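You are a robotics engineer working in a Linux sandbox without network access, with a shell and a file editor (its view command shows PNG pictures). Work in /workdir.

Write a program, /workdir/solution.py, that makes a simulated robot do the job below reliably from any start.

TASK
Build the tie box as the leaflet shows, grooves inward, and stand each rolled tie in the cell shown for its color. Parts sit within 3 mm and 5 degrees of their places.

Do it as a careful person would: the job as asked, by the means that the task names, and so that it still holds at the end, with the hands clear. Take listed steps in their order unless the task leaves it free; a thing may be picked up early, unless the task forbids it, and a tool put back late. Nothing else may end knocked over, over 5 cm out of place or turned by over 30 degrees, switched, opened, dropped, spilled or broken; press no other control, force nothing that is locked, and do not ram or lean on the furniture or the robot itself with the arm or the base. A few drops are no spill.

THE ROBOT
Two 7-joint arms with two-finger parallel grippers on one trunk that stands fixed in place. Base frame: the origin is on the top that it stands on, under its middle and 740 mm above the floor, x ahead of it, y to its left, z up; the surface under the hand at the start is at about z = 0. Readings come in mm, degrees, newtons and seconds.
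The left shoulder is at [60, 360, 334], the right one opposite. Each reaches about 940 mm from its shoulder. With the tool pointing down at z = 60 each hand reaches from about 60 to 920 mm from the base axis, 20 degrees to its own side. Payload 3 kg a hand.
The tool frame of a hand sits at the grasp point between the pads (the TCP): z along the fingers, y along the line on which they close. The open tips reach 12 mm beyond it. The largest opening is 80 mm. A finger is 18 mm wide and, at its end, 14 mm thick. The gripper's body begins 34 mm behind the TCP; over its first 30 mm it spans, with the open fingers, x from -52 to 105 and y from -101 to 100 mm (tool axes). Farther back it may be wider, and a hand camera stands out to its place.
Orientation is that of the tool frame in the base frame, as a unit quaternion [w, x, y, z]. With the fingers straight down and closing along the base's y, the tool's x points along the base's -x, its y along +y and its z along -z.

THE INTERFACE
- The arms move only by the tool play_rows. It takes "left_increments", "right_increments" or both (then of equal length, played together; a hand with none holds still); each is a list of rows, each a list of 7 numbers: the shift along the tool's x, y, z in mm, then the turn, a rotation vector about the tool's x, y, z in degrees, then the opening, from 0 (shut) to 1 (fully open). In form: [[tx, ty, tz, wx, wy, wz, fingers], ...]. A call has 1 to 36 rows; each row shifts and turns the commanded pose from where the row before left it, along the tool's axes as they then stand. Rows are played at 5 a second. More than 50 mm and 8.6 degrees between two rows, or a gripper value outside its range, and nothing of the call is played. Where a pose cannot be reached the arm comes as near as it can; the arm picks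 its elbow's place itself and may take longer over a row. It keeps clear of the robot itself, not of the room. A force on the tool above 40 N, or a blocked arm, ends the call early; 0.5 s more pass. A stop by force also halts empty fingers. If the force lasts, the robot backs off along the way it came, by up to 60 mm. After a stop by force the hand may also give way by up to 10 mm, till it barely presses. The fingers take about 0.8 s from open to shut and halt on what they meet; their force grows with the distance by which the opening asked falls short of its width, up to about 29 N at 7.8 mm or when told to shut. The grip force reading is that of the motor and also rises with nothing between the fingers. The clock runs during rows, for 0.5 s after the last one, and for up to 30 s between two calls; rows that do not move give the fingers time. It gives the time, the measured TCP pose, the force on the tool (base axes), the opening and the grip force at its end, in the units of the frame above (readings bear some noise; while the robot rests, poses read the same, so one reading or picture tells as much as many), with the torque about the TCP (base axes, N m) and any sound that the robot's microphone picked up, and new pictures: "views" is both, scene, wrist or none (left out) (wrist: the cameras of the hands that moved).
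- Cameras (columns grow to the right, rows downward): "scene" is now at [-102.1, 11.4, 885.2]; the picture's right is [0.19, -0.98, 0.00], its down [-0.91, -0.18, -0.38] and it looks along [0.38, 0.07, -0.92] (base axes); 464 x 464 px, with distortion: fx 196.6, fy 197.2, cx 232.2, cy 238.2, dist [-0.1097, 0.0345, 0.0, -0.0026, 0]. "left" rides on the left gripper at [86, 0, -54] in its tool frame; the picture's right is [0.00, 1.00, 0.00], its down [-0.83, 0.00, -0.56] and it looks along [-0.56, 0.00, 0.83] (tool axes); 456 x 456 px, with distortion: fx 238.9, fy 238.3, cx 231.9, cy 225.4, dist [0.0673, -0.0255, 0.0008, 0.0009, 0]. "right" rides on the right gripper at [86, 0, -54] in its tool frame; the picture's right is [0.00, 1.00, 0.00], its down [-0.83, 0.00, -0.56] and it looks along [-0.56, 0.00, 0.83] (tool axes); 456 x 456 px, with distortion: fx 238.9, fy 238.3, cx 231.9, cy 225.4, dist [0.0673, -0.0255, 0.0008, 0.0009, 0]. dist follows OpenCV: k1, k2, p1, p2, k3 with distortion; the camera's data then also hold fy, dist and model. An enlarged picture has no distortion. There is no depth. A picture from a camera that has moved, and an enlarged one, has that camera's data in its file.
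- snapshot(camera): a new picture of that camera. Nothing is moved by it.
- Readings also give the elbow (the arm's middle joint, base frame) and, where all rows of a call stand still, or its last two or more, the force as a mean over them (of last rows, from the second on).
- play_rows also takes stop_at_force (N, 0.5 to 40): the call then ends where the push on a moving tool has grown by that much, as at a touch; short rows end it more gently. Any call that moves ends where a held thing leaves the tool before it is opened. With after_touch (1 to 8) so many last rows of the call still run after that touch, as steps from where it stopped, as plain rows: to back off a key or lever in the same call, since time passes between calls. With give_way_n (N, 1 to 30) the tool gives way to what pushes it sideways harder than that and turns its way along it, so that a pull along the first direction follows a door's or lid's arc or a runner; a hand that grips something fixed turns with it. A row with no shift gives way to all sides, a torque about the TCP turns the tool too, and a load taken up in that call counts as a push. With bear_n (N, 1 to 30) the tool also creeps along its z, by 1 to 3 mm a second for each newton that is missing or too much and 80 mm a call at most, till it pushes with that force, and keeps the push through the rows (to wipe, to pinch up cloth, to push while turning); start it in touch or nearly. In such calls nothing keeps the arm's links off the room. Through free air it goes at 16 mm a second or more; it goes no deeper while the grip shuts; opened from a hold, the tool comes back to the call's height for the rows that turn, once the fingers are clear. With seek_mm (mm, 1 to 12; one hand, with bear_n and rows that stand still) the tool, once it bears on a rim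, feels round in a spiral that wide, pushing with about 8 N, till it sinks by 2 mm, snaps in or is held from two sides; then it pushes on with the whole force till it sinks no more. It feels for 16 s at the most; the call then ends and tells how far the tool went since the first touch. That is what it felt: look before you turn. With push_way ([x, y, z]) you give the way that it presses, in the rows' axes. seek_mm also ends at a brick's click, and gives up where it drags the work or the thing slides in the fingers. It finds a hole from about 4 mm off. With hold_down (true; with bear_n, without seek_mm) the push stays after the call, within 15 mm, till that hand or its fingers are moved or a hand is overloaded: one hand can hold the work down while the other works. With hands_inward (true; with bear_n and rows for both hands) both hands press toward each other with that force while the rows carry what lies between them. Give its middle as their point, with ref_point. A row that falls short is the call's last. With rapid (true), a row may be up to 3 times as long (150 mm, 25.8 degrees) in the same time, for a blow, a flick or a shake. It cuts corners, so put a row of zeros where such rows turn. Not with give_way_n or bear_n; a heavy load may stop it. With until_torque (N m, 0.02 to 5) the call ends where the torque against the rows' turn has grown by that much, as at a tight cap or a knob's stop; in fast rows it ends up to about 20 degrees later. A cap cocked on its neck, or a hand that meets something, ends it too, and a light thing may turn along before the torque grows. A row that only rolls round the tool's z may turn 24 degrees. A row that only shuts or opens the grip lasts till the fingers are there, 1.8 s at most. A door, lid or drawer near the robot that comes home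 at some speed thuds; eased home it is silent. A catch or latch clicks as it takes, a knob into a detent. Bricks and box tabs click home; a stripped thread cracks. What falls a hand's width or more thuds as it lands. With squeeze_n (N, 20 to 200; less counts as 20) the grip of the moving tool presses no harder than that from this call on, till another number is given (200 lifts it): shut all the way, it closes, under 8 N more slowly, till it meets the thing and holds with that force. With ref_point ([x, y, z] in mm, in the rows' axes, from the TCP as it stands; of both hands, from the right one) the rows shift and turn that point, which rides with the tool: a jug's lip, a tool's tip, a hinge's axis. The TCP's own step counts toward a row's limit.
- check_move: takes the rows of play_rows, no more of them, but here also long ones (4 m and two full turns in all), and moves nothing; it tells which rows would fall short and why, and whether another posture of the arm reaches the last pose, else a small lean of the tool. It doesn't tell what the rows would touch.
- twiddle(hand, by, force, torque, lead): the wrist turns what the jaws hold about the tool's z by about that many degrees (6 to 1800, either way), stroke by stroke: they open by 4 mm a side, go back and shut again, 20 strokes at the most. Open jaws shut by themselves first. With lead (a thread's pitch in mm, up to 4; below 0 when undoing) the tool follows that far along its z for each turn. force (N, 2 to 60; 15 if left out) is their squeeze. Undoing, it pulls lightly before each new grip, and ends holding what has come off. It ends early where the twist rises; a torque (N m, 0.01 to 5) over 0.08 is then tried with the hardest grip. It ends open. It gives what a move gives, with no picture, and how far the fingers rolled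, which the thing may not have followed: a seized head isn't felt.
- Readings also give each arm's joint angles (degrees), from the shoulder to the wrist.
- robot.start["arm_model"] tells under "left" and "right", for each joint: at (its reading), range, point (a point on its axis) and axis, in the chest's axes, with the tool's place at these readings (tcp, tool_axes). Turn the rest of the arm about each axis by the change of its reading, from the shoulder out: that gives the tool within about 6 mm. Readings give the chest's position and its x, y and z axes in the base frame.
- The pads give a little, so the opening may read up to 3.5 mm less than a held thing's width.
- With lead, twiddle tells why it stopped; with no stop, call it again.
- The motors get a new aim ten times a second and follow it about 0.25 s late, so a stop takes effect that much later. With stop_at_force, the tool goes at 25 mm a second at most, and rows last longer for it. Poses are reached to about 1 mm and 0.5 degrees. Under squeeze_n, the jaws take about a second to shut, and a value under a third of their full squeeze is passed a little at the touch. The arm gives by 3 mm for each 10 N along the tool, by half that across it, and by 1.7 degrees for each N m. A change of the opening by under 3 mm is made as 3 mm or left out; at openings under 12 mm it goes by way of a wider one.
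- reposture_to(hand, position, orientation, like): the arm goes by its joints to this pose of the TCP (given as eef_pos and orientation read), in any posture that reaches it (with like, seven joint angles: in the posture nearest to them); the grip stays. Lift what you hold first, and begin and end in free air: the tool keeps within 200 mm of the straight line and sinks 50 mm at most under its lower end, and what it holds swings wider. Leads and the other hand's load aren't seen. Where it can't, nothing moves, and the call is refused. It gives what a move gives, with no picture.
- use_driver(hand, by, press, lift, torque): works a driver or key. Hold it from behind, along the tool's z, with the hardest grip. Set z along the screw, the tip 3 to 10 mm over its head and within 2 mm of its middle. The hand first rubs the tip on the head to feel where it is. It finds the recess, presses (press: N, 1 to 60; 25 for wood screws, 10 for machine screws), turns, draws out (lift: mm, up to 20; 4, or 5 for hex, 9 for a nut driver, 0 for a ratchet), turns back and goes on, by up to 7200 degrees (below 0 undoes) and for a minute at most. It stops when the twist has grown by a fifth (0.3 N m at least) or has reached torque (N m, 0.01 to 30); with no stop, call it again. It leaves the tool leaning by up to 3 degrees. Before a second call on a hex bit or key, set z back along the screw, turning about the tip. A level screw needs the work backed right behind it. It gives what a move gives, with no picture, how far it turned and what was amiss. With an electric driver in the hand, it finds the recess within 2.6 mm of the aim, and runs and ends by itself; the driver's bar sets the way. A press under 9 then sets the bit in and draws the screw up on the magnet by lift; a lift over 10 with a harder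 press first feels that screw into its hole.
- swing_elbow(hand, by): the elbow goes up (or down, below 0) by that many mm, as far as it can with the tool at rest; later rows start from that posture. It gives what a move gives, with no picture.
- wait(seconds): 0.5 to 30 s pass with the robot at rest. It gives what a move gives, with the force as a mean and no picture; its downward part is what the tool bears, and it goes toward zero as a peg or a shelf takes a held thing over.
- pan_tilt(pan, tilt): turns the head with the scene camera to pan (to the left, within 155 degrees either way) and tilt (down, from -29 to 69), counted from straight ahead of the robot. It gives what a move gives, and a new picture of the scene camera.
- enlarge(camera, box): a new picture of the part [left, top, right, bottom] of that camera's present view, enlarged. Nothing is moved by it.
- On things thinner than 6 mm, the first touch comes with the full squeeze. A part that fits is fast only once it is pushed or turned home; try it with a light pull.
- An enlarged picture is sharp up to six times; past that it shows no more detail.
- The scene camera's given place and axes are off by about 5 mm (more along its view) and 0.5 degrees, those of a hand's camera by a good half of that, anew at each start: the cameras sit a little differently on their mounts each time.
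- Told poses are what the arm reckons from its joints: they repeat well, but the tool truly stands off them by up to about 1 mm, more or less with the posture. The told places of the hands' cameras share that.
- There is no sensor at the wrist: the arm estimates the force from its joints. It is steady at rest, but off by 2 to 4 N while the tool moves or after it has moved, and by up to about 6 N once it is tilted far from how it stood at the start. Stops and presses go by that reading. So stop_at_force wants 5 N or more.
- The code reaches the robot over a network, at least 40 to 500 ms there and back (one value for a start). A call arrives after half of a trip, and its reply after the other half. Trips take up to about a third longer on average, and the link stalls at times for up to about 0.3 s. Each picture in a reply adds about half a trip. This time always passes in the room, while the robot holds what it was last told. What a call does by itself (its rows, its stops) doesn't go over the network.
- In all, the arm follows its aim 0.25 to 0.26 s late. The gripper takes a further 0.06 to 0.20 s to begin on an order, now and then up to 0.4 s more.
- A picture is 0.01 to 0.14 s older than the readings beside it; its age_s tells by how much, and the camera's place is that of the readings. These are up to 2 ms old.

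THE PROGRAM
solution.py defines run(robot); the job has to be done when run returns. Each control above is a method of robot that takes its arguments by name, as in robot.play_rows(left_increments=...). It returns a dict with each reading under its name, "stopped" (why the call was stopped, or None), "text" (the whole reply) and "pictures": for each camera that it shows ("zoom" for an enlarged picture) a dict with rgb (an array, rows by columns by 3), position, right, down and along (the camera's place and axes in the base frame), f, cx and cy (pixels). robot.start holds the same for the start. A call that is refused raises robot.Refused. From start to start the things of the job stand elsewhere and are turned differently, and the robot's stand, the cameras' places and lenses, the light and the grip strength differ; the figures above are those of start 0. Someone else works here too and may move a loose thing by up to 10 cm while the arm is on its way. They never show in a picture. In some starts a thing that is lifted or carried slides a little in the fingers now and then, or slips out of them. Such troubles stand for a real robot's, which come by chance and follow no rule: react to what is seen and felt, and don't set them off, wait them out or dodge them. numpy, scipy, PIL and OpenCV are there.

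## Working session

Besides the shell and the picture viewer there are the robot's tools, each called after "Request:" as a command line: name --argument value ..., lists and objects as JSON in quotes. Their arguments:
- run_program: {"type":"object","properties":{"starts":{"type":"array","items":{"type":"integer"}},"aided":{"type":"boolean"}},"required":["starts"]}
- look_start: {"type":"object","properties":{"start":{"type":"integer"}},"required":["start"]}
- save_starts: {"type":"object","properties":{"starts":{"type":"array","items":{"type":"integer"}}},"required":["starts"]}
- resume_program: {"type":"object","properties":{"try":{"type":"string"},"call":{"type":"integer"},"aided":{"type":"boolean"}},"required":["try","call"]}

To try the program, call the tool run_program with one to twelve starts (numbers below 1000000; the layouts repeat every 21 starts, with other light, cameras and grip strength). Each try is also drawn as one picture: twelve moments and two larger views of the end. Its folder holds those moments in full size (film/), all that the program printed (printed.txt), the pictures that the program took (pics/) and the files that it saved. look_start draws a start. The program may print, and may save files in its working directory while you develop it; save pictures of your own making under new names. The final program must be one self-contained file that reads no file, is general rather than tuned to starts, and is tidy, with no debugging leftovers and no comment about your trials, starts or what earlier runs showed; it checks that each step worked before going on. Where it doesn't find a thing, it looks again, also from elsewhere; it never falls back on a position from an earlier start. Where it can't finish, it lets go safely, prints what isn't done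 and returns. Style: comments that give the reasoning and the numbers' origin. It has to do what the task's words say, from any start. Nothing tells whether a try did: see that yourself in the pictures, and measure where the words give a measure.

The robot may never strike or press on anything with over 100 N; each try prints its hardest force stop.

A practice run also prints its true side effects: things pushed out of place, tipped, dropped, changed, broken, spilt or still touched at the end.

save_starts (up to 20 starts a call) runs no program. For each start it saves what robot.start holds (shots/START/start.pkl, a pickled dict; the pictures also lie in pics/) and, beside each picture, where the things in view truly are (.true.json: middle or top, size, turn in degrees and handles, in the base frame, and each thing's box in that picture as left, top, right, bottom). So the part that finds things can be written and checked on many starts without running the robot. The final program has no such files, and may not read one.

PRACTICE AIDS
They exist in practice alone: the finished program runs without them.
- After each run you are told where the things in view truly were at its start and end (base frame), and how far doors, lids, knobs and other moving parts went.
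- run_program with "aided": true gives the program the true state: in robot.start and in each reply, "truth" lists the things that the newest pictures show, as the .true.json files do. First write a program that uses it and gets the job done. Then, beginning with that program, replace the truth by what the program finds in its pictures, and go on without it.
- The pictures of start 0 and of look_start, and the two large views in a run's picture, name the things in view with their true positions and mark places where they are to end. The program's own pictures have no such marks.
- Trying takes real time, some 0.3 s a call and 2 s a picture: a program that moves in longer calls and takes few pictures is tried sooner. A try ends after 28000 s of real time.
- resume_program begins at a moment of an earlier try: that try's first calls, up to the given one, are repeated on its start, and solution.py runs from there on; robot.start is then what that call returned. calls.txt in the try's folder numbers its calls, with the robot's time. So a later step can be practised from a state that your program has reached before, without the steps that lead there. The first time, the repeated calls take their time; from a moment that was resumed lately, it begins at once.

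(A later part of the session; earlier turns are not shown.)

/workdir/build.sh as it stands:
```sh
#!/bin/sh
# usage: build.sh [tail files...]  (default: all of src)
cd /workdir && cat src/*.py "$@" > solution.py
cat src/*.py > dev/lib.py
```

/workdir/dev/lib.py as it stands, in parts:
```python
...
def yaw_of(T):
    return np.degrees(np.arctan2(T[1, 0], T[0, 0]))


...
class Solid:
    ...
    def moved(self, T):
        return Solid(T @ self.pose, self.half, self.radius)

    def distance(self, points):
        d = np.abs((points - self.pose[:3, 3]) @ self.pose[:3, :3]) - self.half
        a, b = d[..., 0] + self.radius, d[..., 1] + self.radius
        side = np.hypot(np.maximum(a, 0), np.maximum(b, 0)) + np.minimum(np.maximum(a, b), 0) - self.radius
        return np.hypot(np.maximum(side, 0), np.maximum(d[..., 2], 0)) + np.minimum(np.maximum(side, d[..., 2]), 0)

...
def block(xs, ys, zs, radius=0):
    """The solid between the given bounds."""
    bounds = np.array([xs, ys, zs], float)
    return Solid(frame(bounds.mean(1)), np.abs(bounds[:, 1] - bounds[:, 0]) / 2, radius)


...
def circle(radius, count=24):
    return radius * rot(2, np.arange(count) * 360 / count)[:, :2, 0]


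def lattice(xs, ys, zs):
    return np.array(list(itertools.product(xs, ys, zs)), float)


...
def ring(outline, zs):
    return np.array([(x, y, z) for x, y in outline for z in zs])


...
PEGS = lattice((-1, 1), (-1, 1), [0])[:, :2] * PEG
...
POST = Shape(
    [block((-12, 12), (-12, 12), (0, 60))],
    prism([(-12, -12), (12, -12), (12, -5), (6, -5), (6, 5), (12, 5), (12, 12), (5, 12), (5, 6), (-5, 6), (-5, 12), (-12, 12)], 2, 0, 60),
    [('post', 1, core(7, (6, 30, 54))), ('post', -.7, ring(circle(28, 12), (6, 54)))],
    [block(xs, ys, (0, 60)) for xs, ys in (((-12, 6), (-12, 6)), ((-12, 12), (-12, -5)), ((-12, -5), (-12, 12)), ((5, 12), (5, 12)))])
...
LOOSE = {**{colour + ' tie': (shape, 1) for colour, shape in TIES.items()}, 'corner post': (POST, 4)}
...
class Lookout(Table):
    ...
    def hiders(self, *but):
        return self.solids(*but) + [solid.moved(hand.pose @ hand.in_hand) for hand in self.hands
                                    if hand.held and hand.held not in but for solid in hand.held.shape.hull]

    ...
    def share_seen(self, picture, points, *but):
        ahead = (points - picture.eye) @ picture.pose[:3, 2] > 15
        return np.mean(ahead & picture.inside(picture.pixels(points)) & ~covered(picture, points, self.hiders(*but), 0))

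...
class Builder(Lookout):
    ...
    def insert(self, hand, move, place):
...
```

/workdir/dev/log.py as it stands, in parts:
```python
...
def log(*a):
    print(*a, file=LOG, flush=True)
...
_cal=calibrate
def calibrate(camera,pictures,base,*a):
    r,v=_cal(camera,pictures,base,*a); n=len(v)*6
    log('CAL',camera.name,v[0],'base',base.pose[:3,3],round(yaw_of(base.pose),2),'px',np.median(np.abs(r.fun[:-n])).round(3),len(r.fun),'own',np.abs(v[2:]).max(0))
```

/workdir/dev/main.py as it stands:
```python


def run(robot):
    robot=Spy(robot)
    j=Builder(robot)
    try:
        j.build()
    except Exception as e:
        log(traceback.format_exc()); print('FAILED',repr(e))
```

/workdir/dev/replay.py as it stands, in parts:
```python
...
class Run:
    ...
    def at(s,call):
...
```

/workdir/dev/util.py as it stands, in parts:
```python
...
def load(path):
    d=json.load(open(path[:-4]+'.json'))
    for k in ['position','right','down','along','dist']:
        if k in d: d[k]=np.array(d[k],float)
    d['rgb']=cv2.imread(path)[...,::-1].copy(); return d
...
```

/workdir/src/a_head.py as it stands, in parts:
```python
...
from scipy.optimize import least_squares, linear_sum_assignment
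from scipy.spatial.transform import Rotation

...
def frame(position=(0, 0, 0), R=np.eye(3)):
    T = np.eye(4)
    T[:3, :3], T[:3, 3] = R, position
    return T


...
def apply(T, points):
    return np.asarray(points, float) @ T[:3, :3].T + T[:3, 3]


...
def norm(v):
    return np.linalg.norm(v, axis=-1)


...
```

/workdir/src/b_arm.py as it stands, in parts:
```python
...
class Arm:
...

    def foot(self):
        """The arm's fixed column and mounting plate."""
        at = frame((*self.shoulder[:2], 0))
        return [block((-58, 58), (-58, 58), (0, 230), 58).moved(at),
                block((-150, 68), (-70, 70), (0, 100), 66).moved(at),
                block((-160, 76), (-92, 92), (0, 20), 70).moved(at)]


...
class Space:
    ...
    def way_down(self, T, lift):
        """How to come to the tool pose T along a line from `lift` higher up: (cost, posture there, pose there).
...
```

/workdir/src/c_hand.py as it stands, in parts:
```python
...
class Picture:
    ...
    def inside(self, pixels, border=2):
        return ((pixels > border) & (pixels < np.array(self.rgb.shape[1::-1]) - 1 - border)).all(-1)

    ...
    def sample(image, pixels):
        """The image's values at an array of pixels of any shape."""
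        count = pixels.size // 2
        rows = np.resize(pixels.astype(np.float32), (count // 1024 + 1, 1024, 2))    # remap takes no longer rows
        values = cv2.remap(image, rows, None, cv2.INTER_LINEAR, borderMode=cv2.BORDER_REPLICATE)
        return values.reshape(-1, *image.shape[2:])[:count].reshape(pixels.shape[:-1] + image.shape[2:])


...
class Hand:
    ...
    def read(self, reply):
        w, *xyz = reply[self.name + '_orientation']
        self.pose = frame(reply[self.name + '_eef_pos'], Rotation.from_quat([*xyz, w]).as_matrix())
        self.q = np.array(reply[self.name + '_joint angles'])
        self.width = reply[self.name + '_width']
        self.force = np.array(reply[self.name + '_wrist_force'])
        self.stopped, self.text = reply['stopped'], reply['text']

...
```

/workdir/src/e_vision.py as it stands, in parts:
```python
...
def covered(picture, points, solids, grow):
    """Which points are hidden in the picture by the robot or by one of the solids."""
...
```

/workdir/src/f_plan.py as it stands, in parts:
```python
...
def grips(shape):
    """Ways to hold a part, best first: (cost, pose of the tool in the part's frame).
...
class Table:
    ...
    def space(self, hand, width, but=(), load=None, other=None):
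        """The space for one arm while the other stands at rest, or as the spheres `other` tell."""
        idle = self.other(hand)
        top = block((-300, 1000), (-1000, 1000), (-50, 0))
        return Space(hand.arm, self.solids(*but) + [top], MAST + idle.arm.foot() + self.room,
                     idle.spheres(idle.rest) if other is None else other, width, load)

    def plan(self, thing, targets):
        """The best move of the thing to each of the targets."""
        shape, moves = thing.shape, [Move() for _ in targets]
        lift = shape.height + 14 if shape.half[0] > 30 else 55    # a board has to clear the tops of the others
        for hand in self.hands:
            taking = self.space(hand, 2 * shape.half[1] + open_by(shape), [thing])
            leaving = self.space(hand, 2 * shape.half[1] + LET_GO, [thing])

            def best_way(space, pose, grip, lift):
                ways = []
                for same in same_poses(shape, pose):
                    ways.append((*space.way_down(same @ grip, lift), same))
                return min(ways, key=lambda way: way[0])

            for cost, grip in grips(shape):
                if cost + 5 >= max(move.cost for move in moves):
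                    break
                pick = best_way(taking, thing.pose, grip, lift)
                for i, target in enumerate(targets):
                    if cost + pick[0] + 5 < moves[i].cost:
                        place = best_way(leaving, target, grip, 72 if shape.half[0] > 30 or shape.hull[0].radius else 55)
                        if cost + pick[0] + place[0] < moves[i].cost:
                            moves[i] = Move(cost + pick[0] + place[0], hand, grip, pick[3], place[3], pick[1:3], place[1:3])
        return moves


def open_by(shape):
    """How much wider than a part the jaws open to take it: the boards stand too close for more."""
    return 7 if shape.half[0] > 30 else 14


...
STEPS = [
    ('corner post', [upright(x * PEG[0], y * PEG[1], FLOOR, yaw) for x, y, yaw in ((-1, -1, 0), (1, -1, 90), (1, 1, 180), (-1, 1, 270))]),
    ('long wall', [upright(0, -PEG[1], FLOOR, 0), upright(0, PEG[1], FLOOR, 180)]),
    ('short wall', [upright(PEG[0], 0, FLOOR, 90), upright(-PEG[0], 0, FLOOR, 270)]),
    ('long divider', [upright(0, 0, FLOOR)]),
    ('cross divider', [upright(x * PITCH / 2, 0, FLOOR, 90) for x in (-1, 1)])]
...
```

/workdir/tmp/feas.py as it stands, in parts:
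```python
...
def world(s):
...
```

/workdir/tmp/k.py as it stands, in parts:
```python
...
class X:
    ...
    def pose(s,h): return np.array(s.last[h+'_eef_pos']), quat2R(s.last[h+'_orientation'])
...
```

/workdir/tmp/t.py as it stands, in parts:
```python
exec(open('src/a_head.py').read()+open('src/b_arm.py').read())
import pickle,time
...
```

```bash
cd /workdir && python - <<'EOF'
p='src/e_vision.py'; s=open(p).read()
s=s.replace('''def calibrate(''','''def find_roll(picture, pose, reach, solids):
    """Finds the middle of a tie's top, round which the lines of its spiral run, within `reach` mm of the pose.

    Returns the pose and how well the edges there run round it: about 0.6 on a tie, 0 on anything else.
    """
    step, radius = .5, 22
    span = np.arange(-reach - radius, reach + radius + .1, step)
    points = apply(pose, lattice(span, span, [75]))
    pixels = picture.pixels(points)
    top = np.log(picture.sample(picture.rgb.max(-1), pixels) + 3).reshape(len(span), -1)
    slope = np.stack(np.gradient(cv2.GaussianBlur(top, (0, 0), 1.2)), -1) @ (1, 1j)
    seen = (picture.inside(pixels) & ~covered(picture, points, solids, 1)).reshape(top.shape)
    around = lattice(*[np.arange(-radius, radius + .1, step)] * 2, [0]) @ (1, 1j, 0)
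    band = (np.abs(around) > 6) & (np.abs(around) < radius)
    kernel = (band * np.exp(-2j * np.angle(around))).reshape(round(len(around) ** .5), -1) / band.sum()
    scores = fftconvolve(seen * slope ** 2 / (np.abs(slope) ** 2 + .02 ** 2), kernel, 'valid').real
    best = np.array(np.unravel_index(scores.argmax(), scores.shape))
    return pose @ frame((*(best * step - reach), 0)), scores.max()


def calibrate(''')
open(p,'w').write(s)
p='src/a_head.py'; s=open(p).read()
s=s.replace("from scipy.spatial","from scipy.signal import fftconvolve\nfrom scipy.spatial")
open(p,'w').write(s)
EOF
./build.sh dev/log.py dev/main.py
cat > tmp/a.py <<'EOF'
import sys,re,time; sys.path.insert(0,'dev')
from replay import *
L=pickle.load(open('dev/layouts.pkl','rb'))
for s in 9,4:
  r=Run(f'017_start{s}')
  for c,d in r.st.items():
    if s==4 and c>66: break
    if s==9 and 75<c<565: continue
    j,h,p=r.at(c); out=[]
    for t in j.things:
        if t.name.endswith('tie') and j.share_seen(p,apply(t.pose,ring(circle(20,8),[75.5])),t)>.8:
            blur=norm(t.pose[:3,3]+(0,0,75)-p.eye)/p.f
            if blur>1.6: continue
            T,sc=find_roll(p,t.pose,16,j.hiders(t)); k=t.name.split()[0]
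            U=[U for m,U in L[s]['things'] if m==k][0] if t.seat is None else j.base.pose@t.place
            null=find_roll(p,t.pose@frame((0,70,0)),16,[])[1]
            out.append(f'{k}{"*"*(t.seat is not None)} {blur:.2f} {sc:.2f}/{null:.2f} {(T[:2,3]-U[:2,3]).round(1)}')
    if out: print(s,c,d['hand'],*out,sep=' | ')
EOF
python tmp/a.py | cut -c1-230
```

```text
9 | 51 | None | blue 0.78 0.64/0.05 [-1.3 -0.5]
9 | 52 | None | red 0.90 0.59/0.04 [-1.9 -0.9] | blue 0.81 0.62/0.01 [-1.3 -0.5] | yellow 0.83 0.76/0.07 [-1.6 -1.4] | green 0.92 0.56/0.06 [-0.8 -1.1]
9 | 53 | None | red 0.89 0.60/0.04 [-1.9 -0.4] | blue 0.80 0.62/0.05 [-1.3 -0.5] | yellow 0.81 0.76/0.06 [-1.1 -0.9] | green 0.90 0.58/0.06 [-0.8 -0.6]
9 | 57 | left | yellow 0.84 0.77/0.01 [-0.6  0.1]
9 | 62 | None | blue 0.79 0.61/0.05 [-0.8 -0.5]
9 | 569 | right | green 0.52 0.69/0.02 [-1.3 -1.1]
9 | 570 | right | green 0.25 0.70/0.01 [-1.3 -1. ]
9 | 587 | right | green* 0.57 0.69/0.08 [-0.9 -1.9]
9 | 597 | left | purple 0.57 0.70/0.02 [-1.7  0.9]
9 | 598 | left | purple 0.24 0.69/0.03 [-2.2  0.9]
9 | 607 | left | green* 0.62 0.61/0.08 [-0.4 -1. ]
9 | 609 | left | green* 0.56 0.60/0.07 [-0.4 -1.8]
9 | 614 | left | green* 0.62 0.61/0.07 [-0.7 -2.1] | purple* 0.63 0.60/0.16 [-1.1  1.6]
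9 | 623 | right | white 0.52 0.70/0.05 [-2.1 -6.1]
9 | 624 | right | white 0.21 0.68/0.00 [-2.  -6.1]
9 | 639 | right | white* 0.58 0.66/0.10 [1.  1.2]
9 | 644 | right | red 0.52 0.74/0.04 [-1.8 -1.2] | blue 1.15 0.48/0.04 [-4.2  2. ]
9 | 645 | right | red 0.24 0.73/0.03 [-1.8 -1.2]
9 | 653 | right | green* 0.52 0.69/0.08 [-0.7 -1.4]
9 | 655 | right | green* 0.47 0.69/0.06 [-0.7 -1.4]
9 | 660 | right | green* 0.52 0.69/0.08 [-1.1 -1.8] | red* 0.58 0.67/0.05 [1.2 2.2]
9 | 665 | right | blue 0.55 0.75/0.11 [-1.2 -0. ]
9 | 666 | right | blue 0.22 0.75/0.07 [-1.2 -0. ]
9 | 675 | right | green* 0.54 0.70/0.06 [-0.7 -2.1] | purple* 0.55 0.71/0.09 [-1.1  1.1] | white* 0.69 0.65/0.19 [1.  1.2] | red* 0.60 0.69/0.07 [1.3 2. ]
9 | 677 | right | green* 0.47 0.68/0.07 [-1.1 -1.8] | purple* 0.49 0.69/0.11 [-0.3  1.7] | white* 0.66 0.59/0.19 [ 1.5 -0.5] | red* 0.57 0.67/0.06 [1.3 2. ]
9 | 679 | right | purple* 0.35 0.66/0.01 [-0.4  1. ] | red* 0.45 0.62/0.04 [0.6 1.2]
9 | 681 | right | purple* 0.35 0.67/0.01 [-1.8  1.2] | red* 0.44 0.62/0.04 [0.9 2.3]
9 | 683 | right | purple* 0.35 0.67/0.01 [-1.1  1.1] | red* 0.45 0.63/0.04 [0.6 1.2]
9 | 685 | right | purple* 0.35 0.67/0.01 [-1.1  1.1] | red* 0.45 0.62/0.04 [-0.1  1.2]
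9 | 687 | right | purple* 0.35 0.67/0.01 [-0.7  1.4] | red* 0.44 0.63/0.04 [0.3 0.8]
9 | 689 | right | purple* 0.35 0.67/0.01 [-1.1  1.1] | red* 0.44 0.62/0.04 [0.3 0.8]
9 | 691 | right | purple* 0.35 0.67/0.01 [-0.7  1.4] | red* 0.44 0.63/0.04 [0.6 1.2]
9 | 693 | right | purple* 0.35 0.67/0.01 [-1.1  1.1] | red* 0.45 0.60/0.04 [-0.   0.5]
9 | 695 | right | purple* 0.35 0.67/0.01 [-1.1  1.1] | red* 0.45 0.63/0.04 [-0.3  0.1]
9 | 697 | right | purple* 0.35 0.67/0.01 [-1.4  1.5] | red* 0.45 0.62/0.04 [-0.4  0.8]
9 | 699 | right | purple* 0.36 0.67/0.01 [-1.1  1.1] | red* 0.45 0.63/0.04 [-1.4 -0.4]
9 | 701 | right | purple* 0.35 0.67/0.01 [-1.9  0.5] | red* 0.44 0.63/0.04 [-1.  0.]
9 | 703 | right | purple* 0.35 0.67/0.01 [-1.8  1.2] | red* 0.44 0.62/0.04 [-0.7  0.4]
9 | 705 | right | purple* 0.29 0.64/0.00 [-2.4 -0.5]
9 | 708 | right | green* 0.53 0.67/0.07 [-0.7 -2.1] | purple* 0.55 0.68/0.10 [-1.4  1.5] | white* 0.70 0.63/0.22 [1.  1.2] | red* 0.61 0.68/0.06 [-5.5 -1.5] | blue* 0.63 0.64/0.22 [-2.3  1.5]
9 | 718 | left | yellow 0.60 0.79/0.01 [-0.7  0.4]
9 | 719 | left | yellow 0.25 0.77/0.01 [-1.2  0.4]
9 | 727 | left | green* 0.80 0.67/0.09 [ 0.6 -0.6] | purple* 0.68 0.71/0.08 [1.2 2.1] | white* 0.68 0.66/0.04 [3.3 0. ] | red* 0.79 0.72/0.04 [-4.9 -0.7] | blue* 0.67 0.71/0.22 [-0.5  2.1]
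9 | 729 | left | purple* 0.62 0.73/0.08 [-0.7  1.4] | white* 0.61 0.68/0.04 [1.  1.9] | red* 0.73 0.73/0.04 [-5.8 -1.8] | blue* 0.61 0.73/0.21 [-2.   1.6]
9 | 731 | left | white* 0.41 0.67/0.05 [1.5 0.2] | blue* 0.41 0.72/0.11 [-2.7  1.8]
9 | 734 | left | green* 0.80 0.67/0.09 [-0.4 -1.7] | purple* 0.68 0.71/0.08 [-0.7  1.4] | white* 0.68 0.67/0.07 [1.  1.2] | red* 0.79 0.71/0.05 [-5.5 -1.4] | blue* 0.67 0.71/0.10 [-1.3  1.5] | yellow* 0.67 0.78/0.07 [ 0.8 -0.6]
4 | 51 | None | red 0.63 0.65/0.13 [-0.2 -0.7] | purple 0.57 0.70/0.01 [-0.9 -5.5]
4 | 52 | None | red 0.63 0.65/0.67 [-0.2 -0.7] | blue 0.63 0.67/0.12 [0.1 0.7] | white 0.63 0.67/0.15 [ 8.7 -6.7]
4 | 53 | None | red 0.64 0.65/0.35 [-0.2 -0.7] | blue 0.64 0.66/0.13 [0.6 0.7]
```

```bash
cd /workdir && python - <<'EOF'
p='src/b_arm.py'; s=open(p).read()
s=s.replace('''    def foot(self):
        """The arm's fixed column and mounting plate."""
        at = frame((*self.shoulder[:2], 0))
        return [block((-58, 58), (-58, 58), (0, 230), 58).moved(at),
''','''    def foot(self, berth=0):
        """The arm's fixed column, widened by `berth`, and its mounting plate."""
        at, radius = frame((*self.shoulder[:2], 0)), 58 + berth
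        return [block((-radius, radius), (-radius, radius), (0, 230), radius).moved(at),
''')
open(p,'w').write(s)
p='src/f_plan.py'; s=open(p).read()
s=s.replace("MAST + idle.arm.foot() + self.room","MAST + idle.arm.foot(16) + self.room")
s=s.replace('''    def plan(self, thing, targets):
        """The best move of the thing to each of the targets."""''','''    def plan(self, thing, targets, but=()):
        """The best move of the thing to each of the targets, as if the things `but` were not there."""''')
s=s.replace("open_by(shape), [thing])","open_by(shape), [thing, *but])").replace("LET_GO, [thing])","LET_GO, [thing, *but])")
open(p,'w').write(s)
EOF
./build.sh dev/log.py dev/main.py
cat > tmp/slide.py <<'EOF'
import sys; sys.path.insert(0,'tmp')
from feas import *
def reach(t,T,but):
    best=np.inf
    for h in t.hands:
        sp=t.space(h,30,but)
        for c,g in grips(POST):
            if c<best: best=min(best,c+sp.way_down(T@g,55)[0])
    return best
for s in map(int,sys.argv[1:]):
    t=world(s); base=[x for x in t.things if x.name=='base'][0]; loose=[x for x in t.things if x.name in LOOSE]; P=base.pose
    cs=[reach(t,P@T,loose) for T in STEPS[0][1]]; out=[f'{s} base {P[:2,3].round()} {yaw_of(P):.0f}',np.round(cs)]
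    if max(cs)>30:
        for peg in PEGS:
            d=45*peg/norm(peg); base.pose=P@frame((*d,0)); rim=apply(base.pose,lattice(np.linspace(-127,127,12),np.linspace(-91,91,9),[10]))
            gaps={x.name:min(so.distance(rim).min() for so in x.solids) for x in t.things if x is not base}
            fixed=min(g for n,g in gaps.items() if n not in LOOSE); lo=min(min(so.distance(rim).min() for so in x.solids) for x in loose)
            out.append(f'{(P[:2,:2]@d).round()}:{max(reach(t,base.pose@T,loose) for T in STEPS[0][1]):.0f} gap {fixed:.0f}/{lo:.0f} |')
    print(*out,flush=True)
EOF
export OMP_NUM_THREADS=1; (timeout 560 python tmp/slide.py 0 1 2 3 4 5 6 7 8 9 > tmp/f1.txt 2>&1 &  timeout 560 python tmp/slide.py 10 11 12 13 14 15 16 17 18 19 > tmp/f2.txt 2>&1; wait); cat tmp/f1.txt tmp/f2.txt
```

```text
0 base [250. 160.] -88 [30.  1.  0.  1.] [-26.  36.]:inf gap 20/75 | [24. 38.]:60 gap 12/90 | [-24. -38.]:15 gap 35/75 | [ 26. -36.]:2 gap 11/48 |
1 base [248. 124.] -113 [3. 4. 0. 0.]
2 base [281. 215.] -97 [65.  0.  1.  6.] [-20.  40.]:86 gap 0/70 | [29. 34.]:56 gap -2/20 | [-29. -34.]:50 gap 41/69 | [ 20. -40.]:13 gap 41/19 |
3 base [301. 207.] -93 [43.  0.  0.  7.] [-23.  39.]:82 gap 18/79 | [27. 36.]:32 gap 17/39 | [-27. -36.]:30 gap -3/66 | [ 23. -39.]:13 gap -2/17 |
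4 base [318. 212.] -88 [28.  1.  0. 11.]
5 base [280. -91.] 88 [0. 1. 1. 3.]
6 base [304. 212.] -87 [44.  0.  0. 10.] [-27.  36.]:87 gap 13/1 | [23. 39.]:43 gap 14/50 | [-23. -39.]:23 gap -0/6 | [ 27. -36.]:8 gap -2/49 |
7 base [254. 289.] -78 [inf  1.  1. 33.] [-32.  31.]:inf gap 7/69 | [17. 42.]:93 gap 5/80 | [-17. -42.]:inf gap 44/1 | [ 32. -31.]:93 gap 25/29 |
8 base [269. 156.] 175 [ 1. 11.  1.  1.]
9 base [302.  27.] 5 [0. 0. 0. 0.]
10 base [270. 206.] -97 [64.  0.  0.  3.] [-20.  40.]:92 gap 19/47 | [29. 34.]:60 gap 14/97 | [-29. -34.]:47 gap -3/33 | [ 20. -40.]:17 gap -3/33 |
11 base [296. 228.] -7 [ 0.  0.  6. 60.] [-40. -20.]:75 gap 47/15 | [-34.  29.]:inf gap 7/65 | [ 34. -29.]:19 gap 42/58 | [40. 20.]:53 gap 8/86 |
12 base [234.  97.] -65 [0. 0. 0. 0.]
13 base [274. 122.] -92 [0. 5. 0. 1.]
14 base [287. 195.] -76 [26.  1.  0. 12.]
15 base [290. 200.] -90 [50.  0.  1.  5.] [-25.  37.]:91 gap 15/56 | [25. 37.]:47 gap 13/18 | [-25. -37.]:26 gap 12/43 | [ 25. -37.]:7 gap 13/14 |
16 base [222. 293.] 89 [ 0. 38. inf  0.] [ 24. -38.]:140 gap 17/32 | [-26. -37.]:inf gap 18/11 | [26. 37.]:94 gap -10/60 | [-24.  38.]:inf gap -9/16 |
17 base [319. 154.] -90 [3. 1. 0. 1.]
18 base [319. 204.] -99 [16.  0.  0.  8.]
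19 base [330. 212.] -91 [19.  1.  0.  8.]
```

```bash
cd /workdir && ls runs | tr '\n' ' '; ls runs/007_* runs/006_* | head -30; for d in runs/00[3-7]_*; do echo $d; head -c 600 $d/printed.txt; echo; done
```

```text
002_start1 003_start2 004_start2 005_start2 006_start2 007_start2 008_start0 008_start1 008_start2 008_start3 008_start4 008_start5 008_start6 008_start7 008_start8 008_start9 009_start10 009_start11 009_start12 009_start13 009_start14 009_start15 009_start16 009_start17 009_start18 009_start19 010_start9 011_start9 012_start17 012_start2 012_start9 013_start2 014_start17 014_start2 014_start9 015_start2 016_start9 017_start17 017_start2 017_start4 017_start9 018_start2 runs/006_start2:
calls.txt
film
film.png
pics
printed.txt
solution.py

runs/007_start2:
calls.txt
film
film.png
pics
printed.txt
solution.py
runs/003_start2
['stopped', 'text', 't', 'left_eef_pos', 'left_orientation', 'left_wrist_force', 'left_torque', 'left_width', 'left_gripper_force', 'left_joint angles', 'left_elbow', 'right_eef_pos', 'right_orientation', 'right_wrist_force', 'right_torque', 'right_width', 'right_gripper_force', 'right_joint angles', 'right_elbow', 'chest position', 'chest axes', 'head pan, tilt', 'truth', 'pictures', 'arm_model']
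{'name': 'tie box base', 'centre': [281.0, 215.0, 16.0], 'size': [253.0, 182.0, 32.0], 'yaw': -97.0, 'tilt': 0, 'foot_top_z': [0.0, 32.0]}
{'name': 'corner post', 'centre': [419.0, 96.0, 30.0], 'size
runs/004_start2
right go [ 560. -100.  380.] err [ 0.9  0.6 -0.2] [0. 0. 0.] q [25.0, 1.1, 2.6, 110.0, -0.1, 68.8, 27.5] F [-1.1, -1.4, -0.2] w 80.2 None t 2.2
t: 2.2
left_eef_pos: [435.8, 337.6, 348.0]
left_orientation: [0.0, -0.001, 1.0, 0.0]
left_wrist_force: [-0.2, 0.4, -0.5]
left_torque: [0.01, -0.04, 0.01]
left_width: 80.2
left_gripper_force: 0.0
left_joint angles: [2.9, -31.2, 0.4, 146.9, 0.3, 64.4, 3.2]
left_elbow: [-33.0, 363.8, 647.2]
right_eef_pos: [560.9, -99.4, 379.8]
right_orientation: [0.0, 0.0, 1.0, 0.0]
right_wrist_force: [-1.1, -1.4, -0.2]
right_torque: [0.05, -0.05, 0.1]
right_width: 80.2
r
runs/005_start2
rep [ 450. -300.  330.] [  7. -27.   2. 146.   1.  61.   8.] -> [ 0.11 -0.04 -0.14  0.    0.   -0.15 -0.2 ] [ 0.  -0.3 -0.2] [-0.   -0.11  0.23] None 2.5 real 1.5
t: 2.5
left_eef_pos: [435.8, 337.5, 347.9]
left_orientation: [0.0, -0.001, 1.0, 0.0]
left_wrist_force: [0.1, 0.1, 0.0]
left_torque: [0.01, 0.01, -0.02]
left_width: 80.2
left_gripper_force: 0.0
left_joint angles: [2.9, -31.2, 0.4, 146.9, 0.3, 64.4, 3.2]
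left_elbow: [-33.0, 363.8, 647.2]
right_eef_pos: [450.0, -300.3, 329.8]
right_orientation: [0.001, -0.002, 1.0, 0.0]
right_wrist_force: [0.1, 1.0, 1.0]
right_torque: [-0.08, 0.12, 0.08
runs/006_start2
rep [ 450 -300  330] [  9. -27.  -1. 146.  -0.  61.   9.] err [ 0.   0.  -0.2] None 2.5
rep [330 150 200] [ 36. -23.   2. 165.   1.  38.  37.] err [-0.1  0.1  0.1] None 4.3
rep [ 330.   -107.14  301.09] [  23.  -38.    5.  168.   78.   52. -117.] err [ 0.1   0.44 -0.19] None 8.3
(array([330.1, 150.1, 200.1]), array([[-1., -0.,  0.],
       [-0.,  1.,  0.],
       [-0.,  0., -1.]])) [34.9, -23.3, 3.4, 164.9, 2.2, 38.4, 36.4]
rep [330 150 200] [ 36. -23.   2. 165.   1.  38. -53.] err [ 0.1  0.2 -0.3] None 12.2
(array([330.1, 150.2, 199.7]), array([[ 0.,  1.,  0.],
       [ 1.,  0.,  0.],
       
runs/007_start2
rep [ 450 -300  330] [  9. -27.  -1. 146.  -0.  61.   9.] err [ 0.2 -0.1  0.4] None 2.5
rep [400 450 300] [-15. -33.   0. 156.   0.  58. -15.] err [-0.1  0.5 -0.2] None 4.1
rep [ 400 -100  300] [ 36. -18.   1. 143.   1.  55.  27.] err [-0.2 -0.1  0.2] None 5.7
rep [405 -29 150] [ 49.   6.  -5. 142.   1.  32.  33.] err [ 0.3  0.  -0.1] None 7.4
right go [405. -29.  50.] err [ 0.  -0.3 -0.2] [ 0.11  0.01 -0.11] q [48.3, 21.8, -3.7, 140.4, 4.6, 17.9, 30.6] F [-0.9, 1.5, 1.4] w 47.9 None t 8.8
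grip 23.9 28.2 10.9
right go [380. -29. 200.] err [0.1 0.2 0.1] [0. 0. 0.] q [50.4, -2.8, -4.4, 143.9, -0
```

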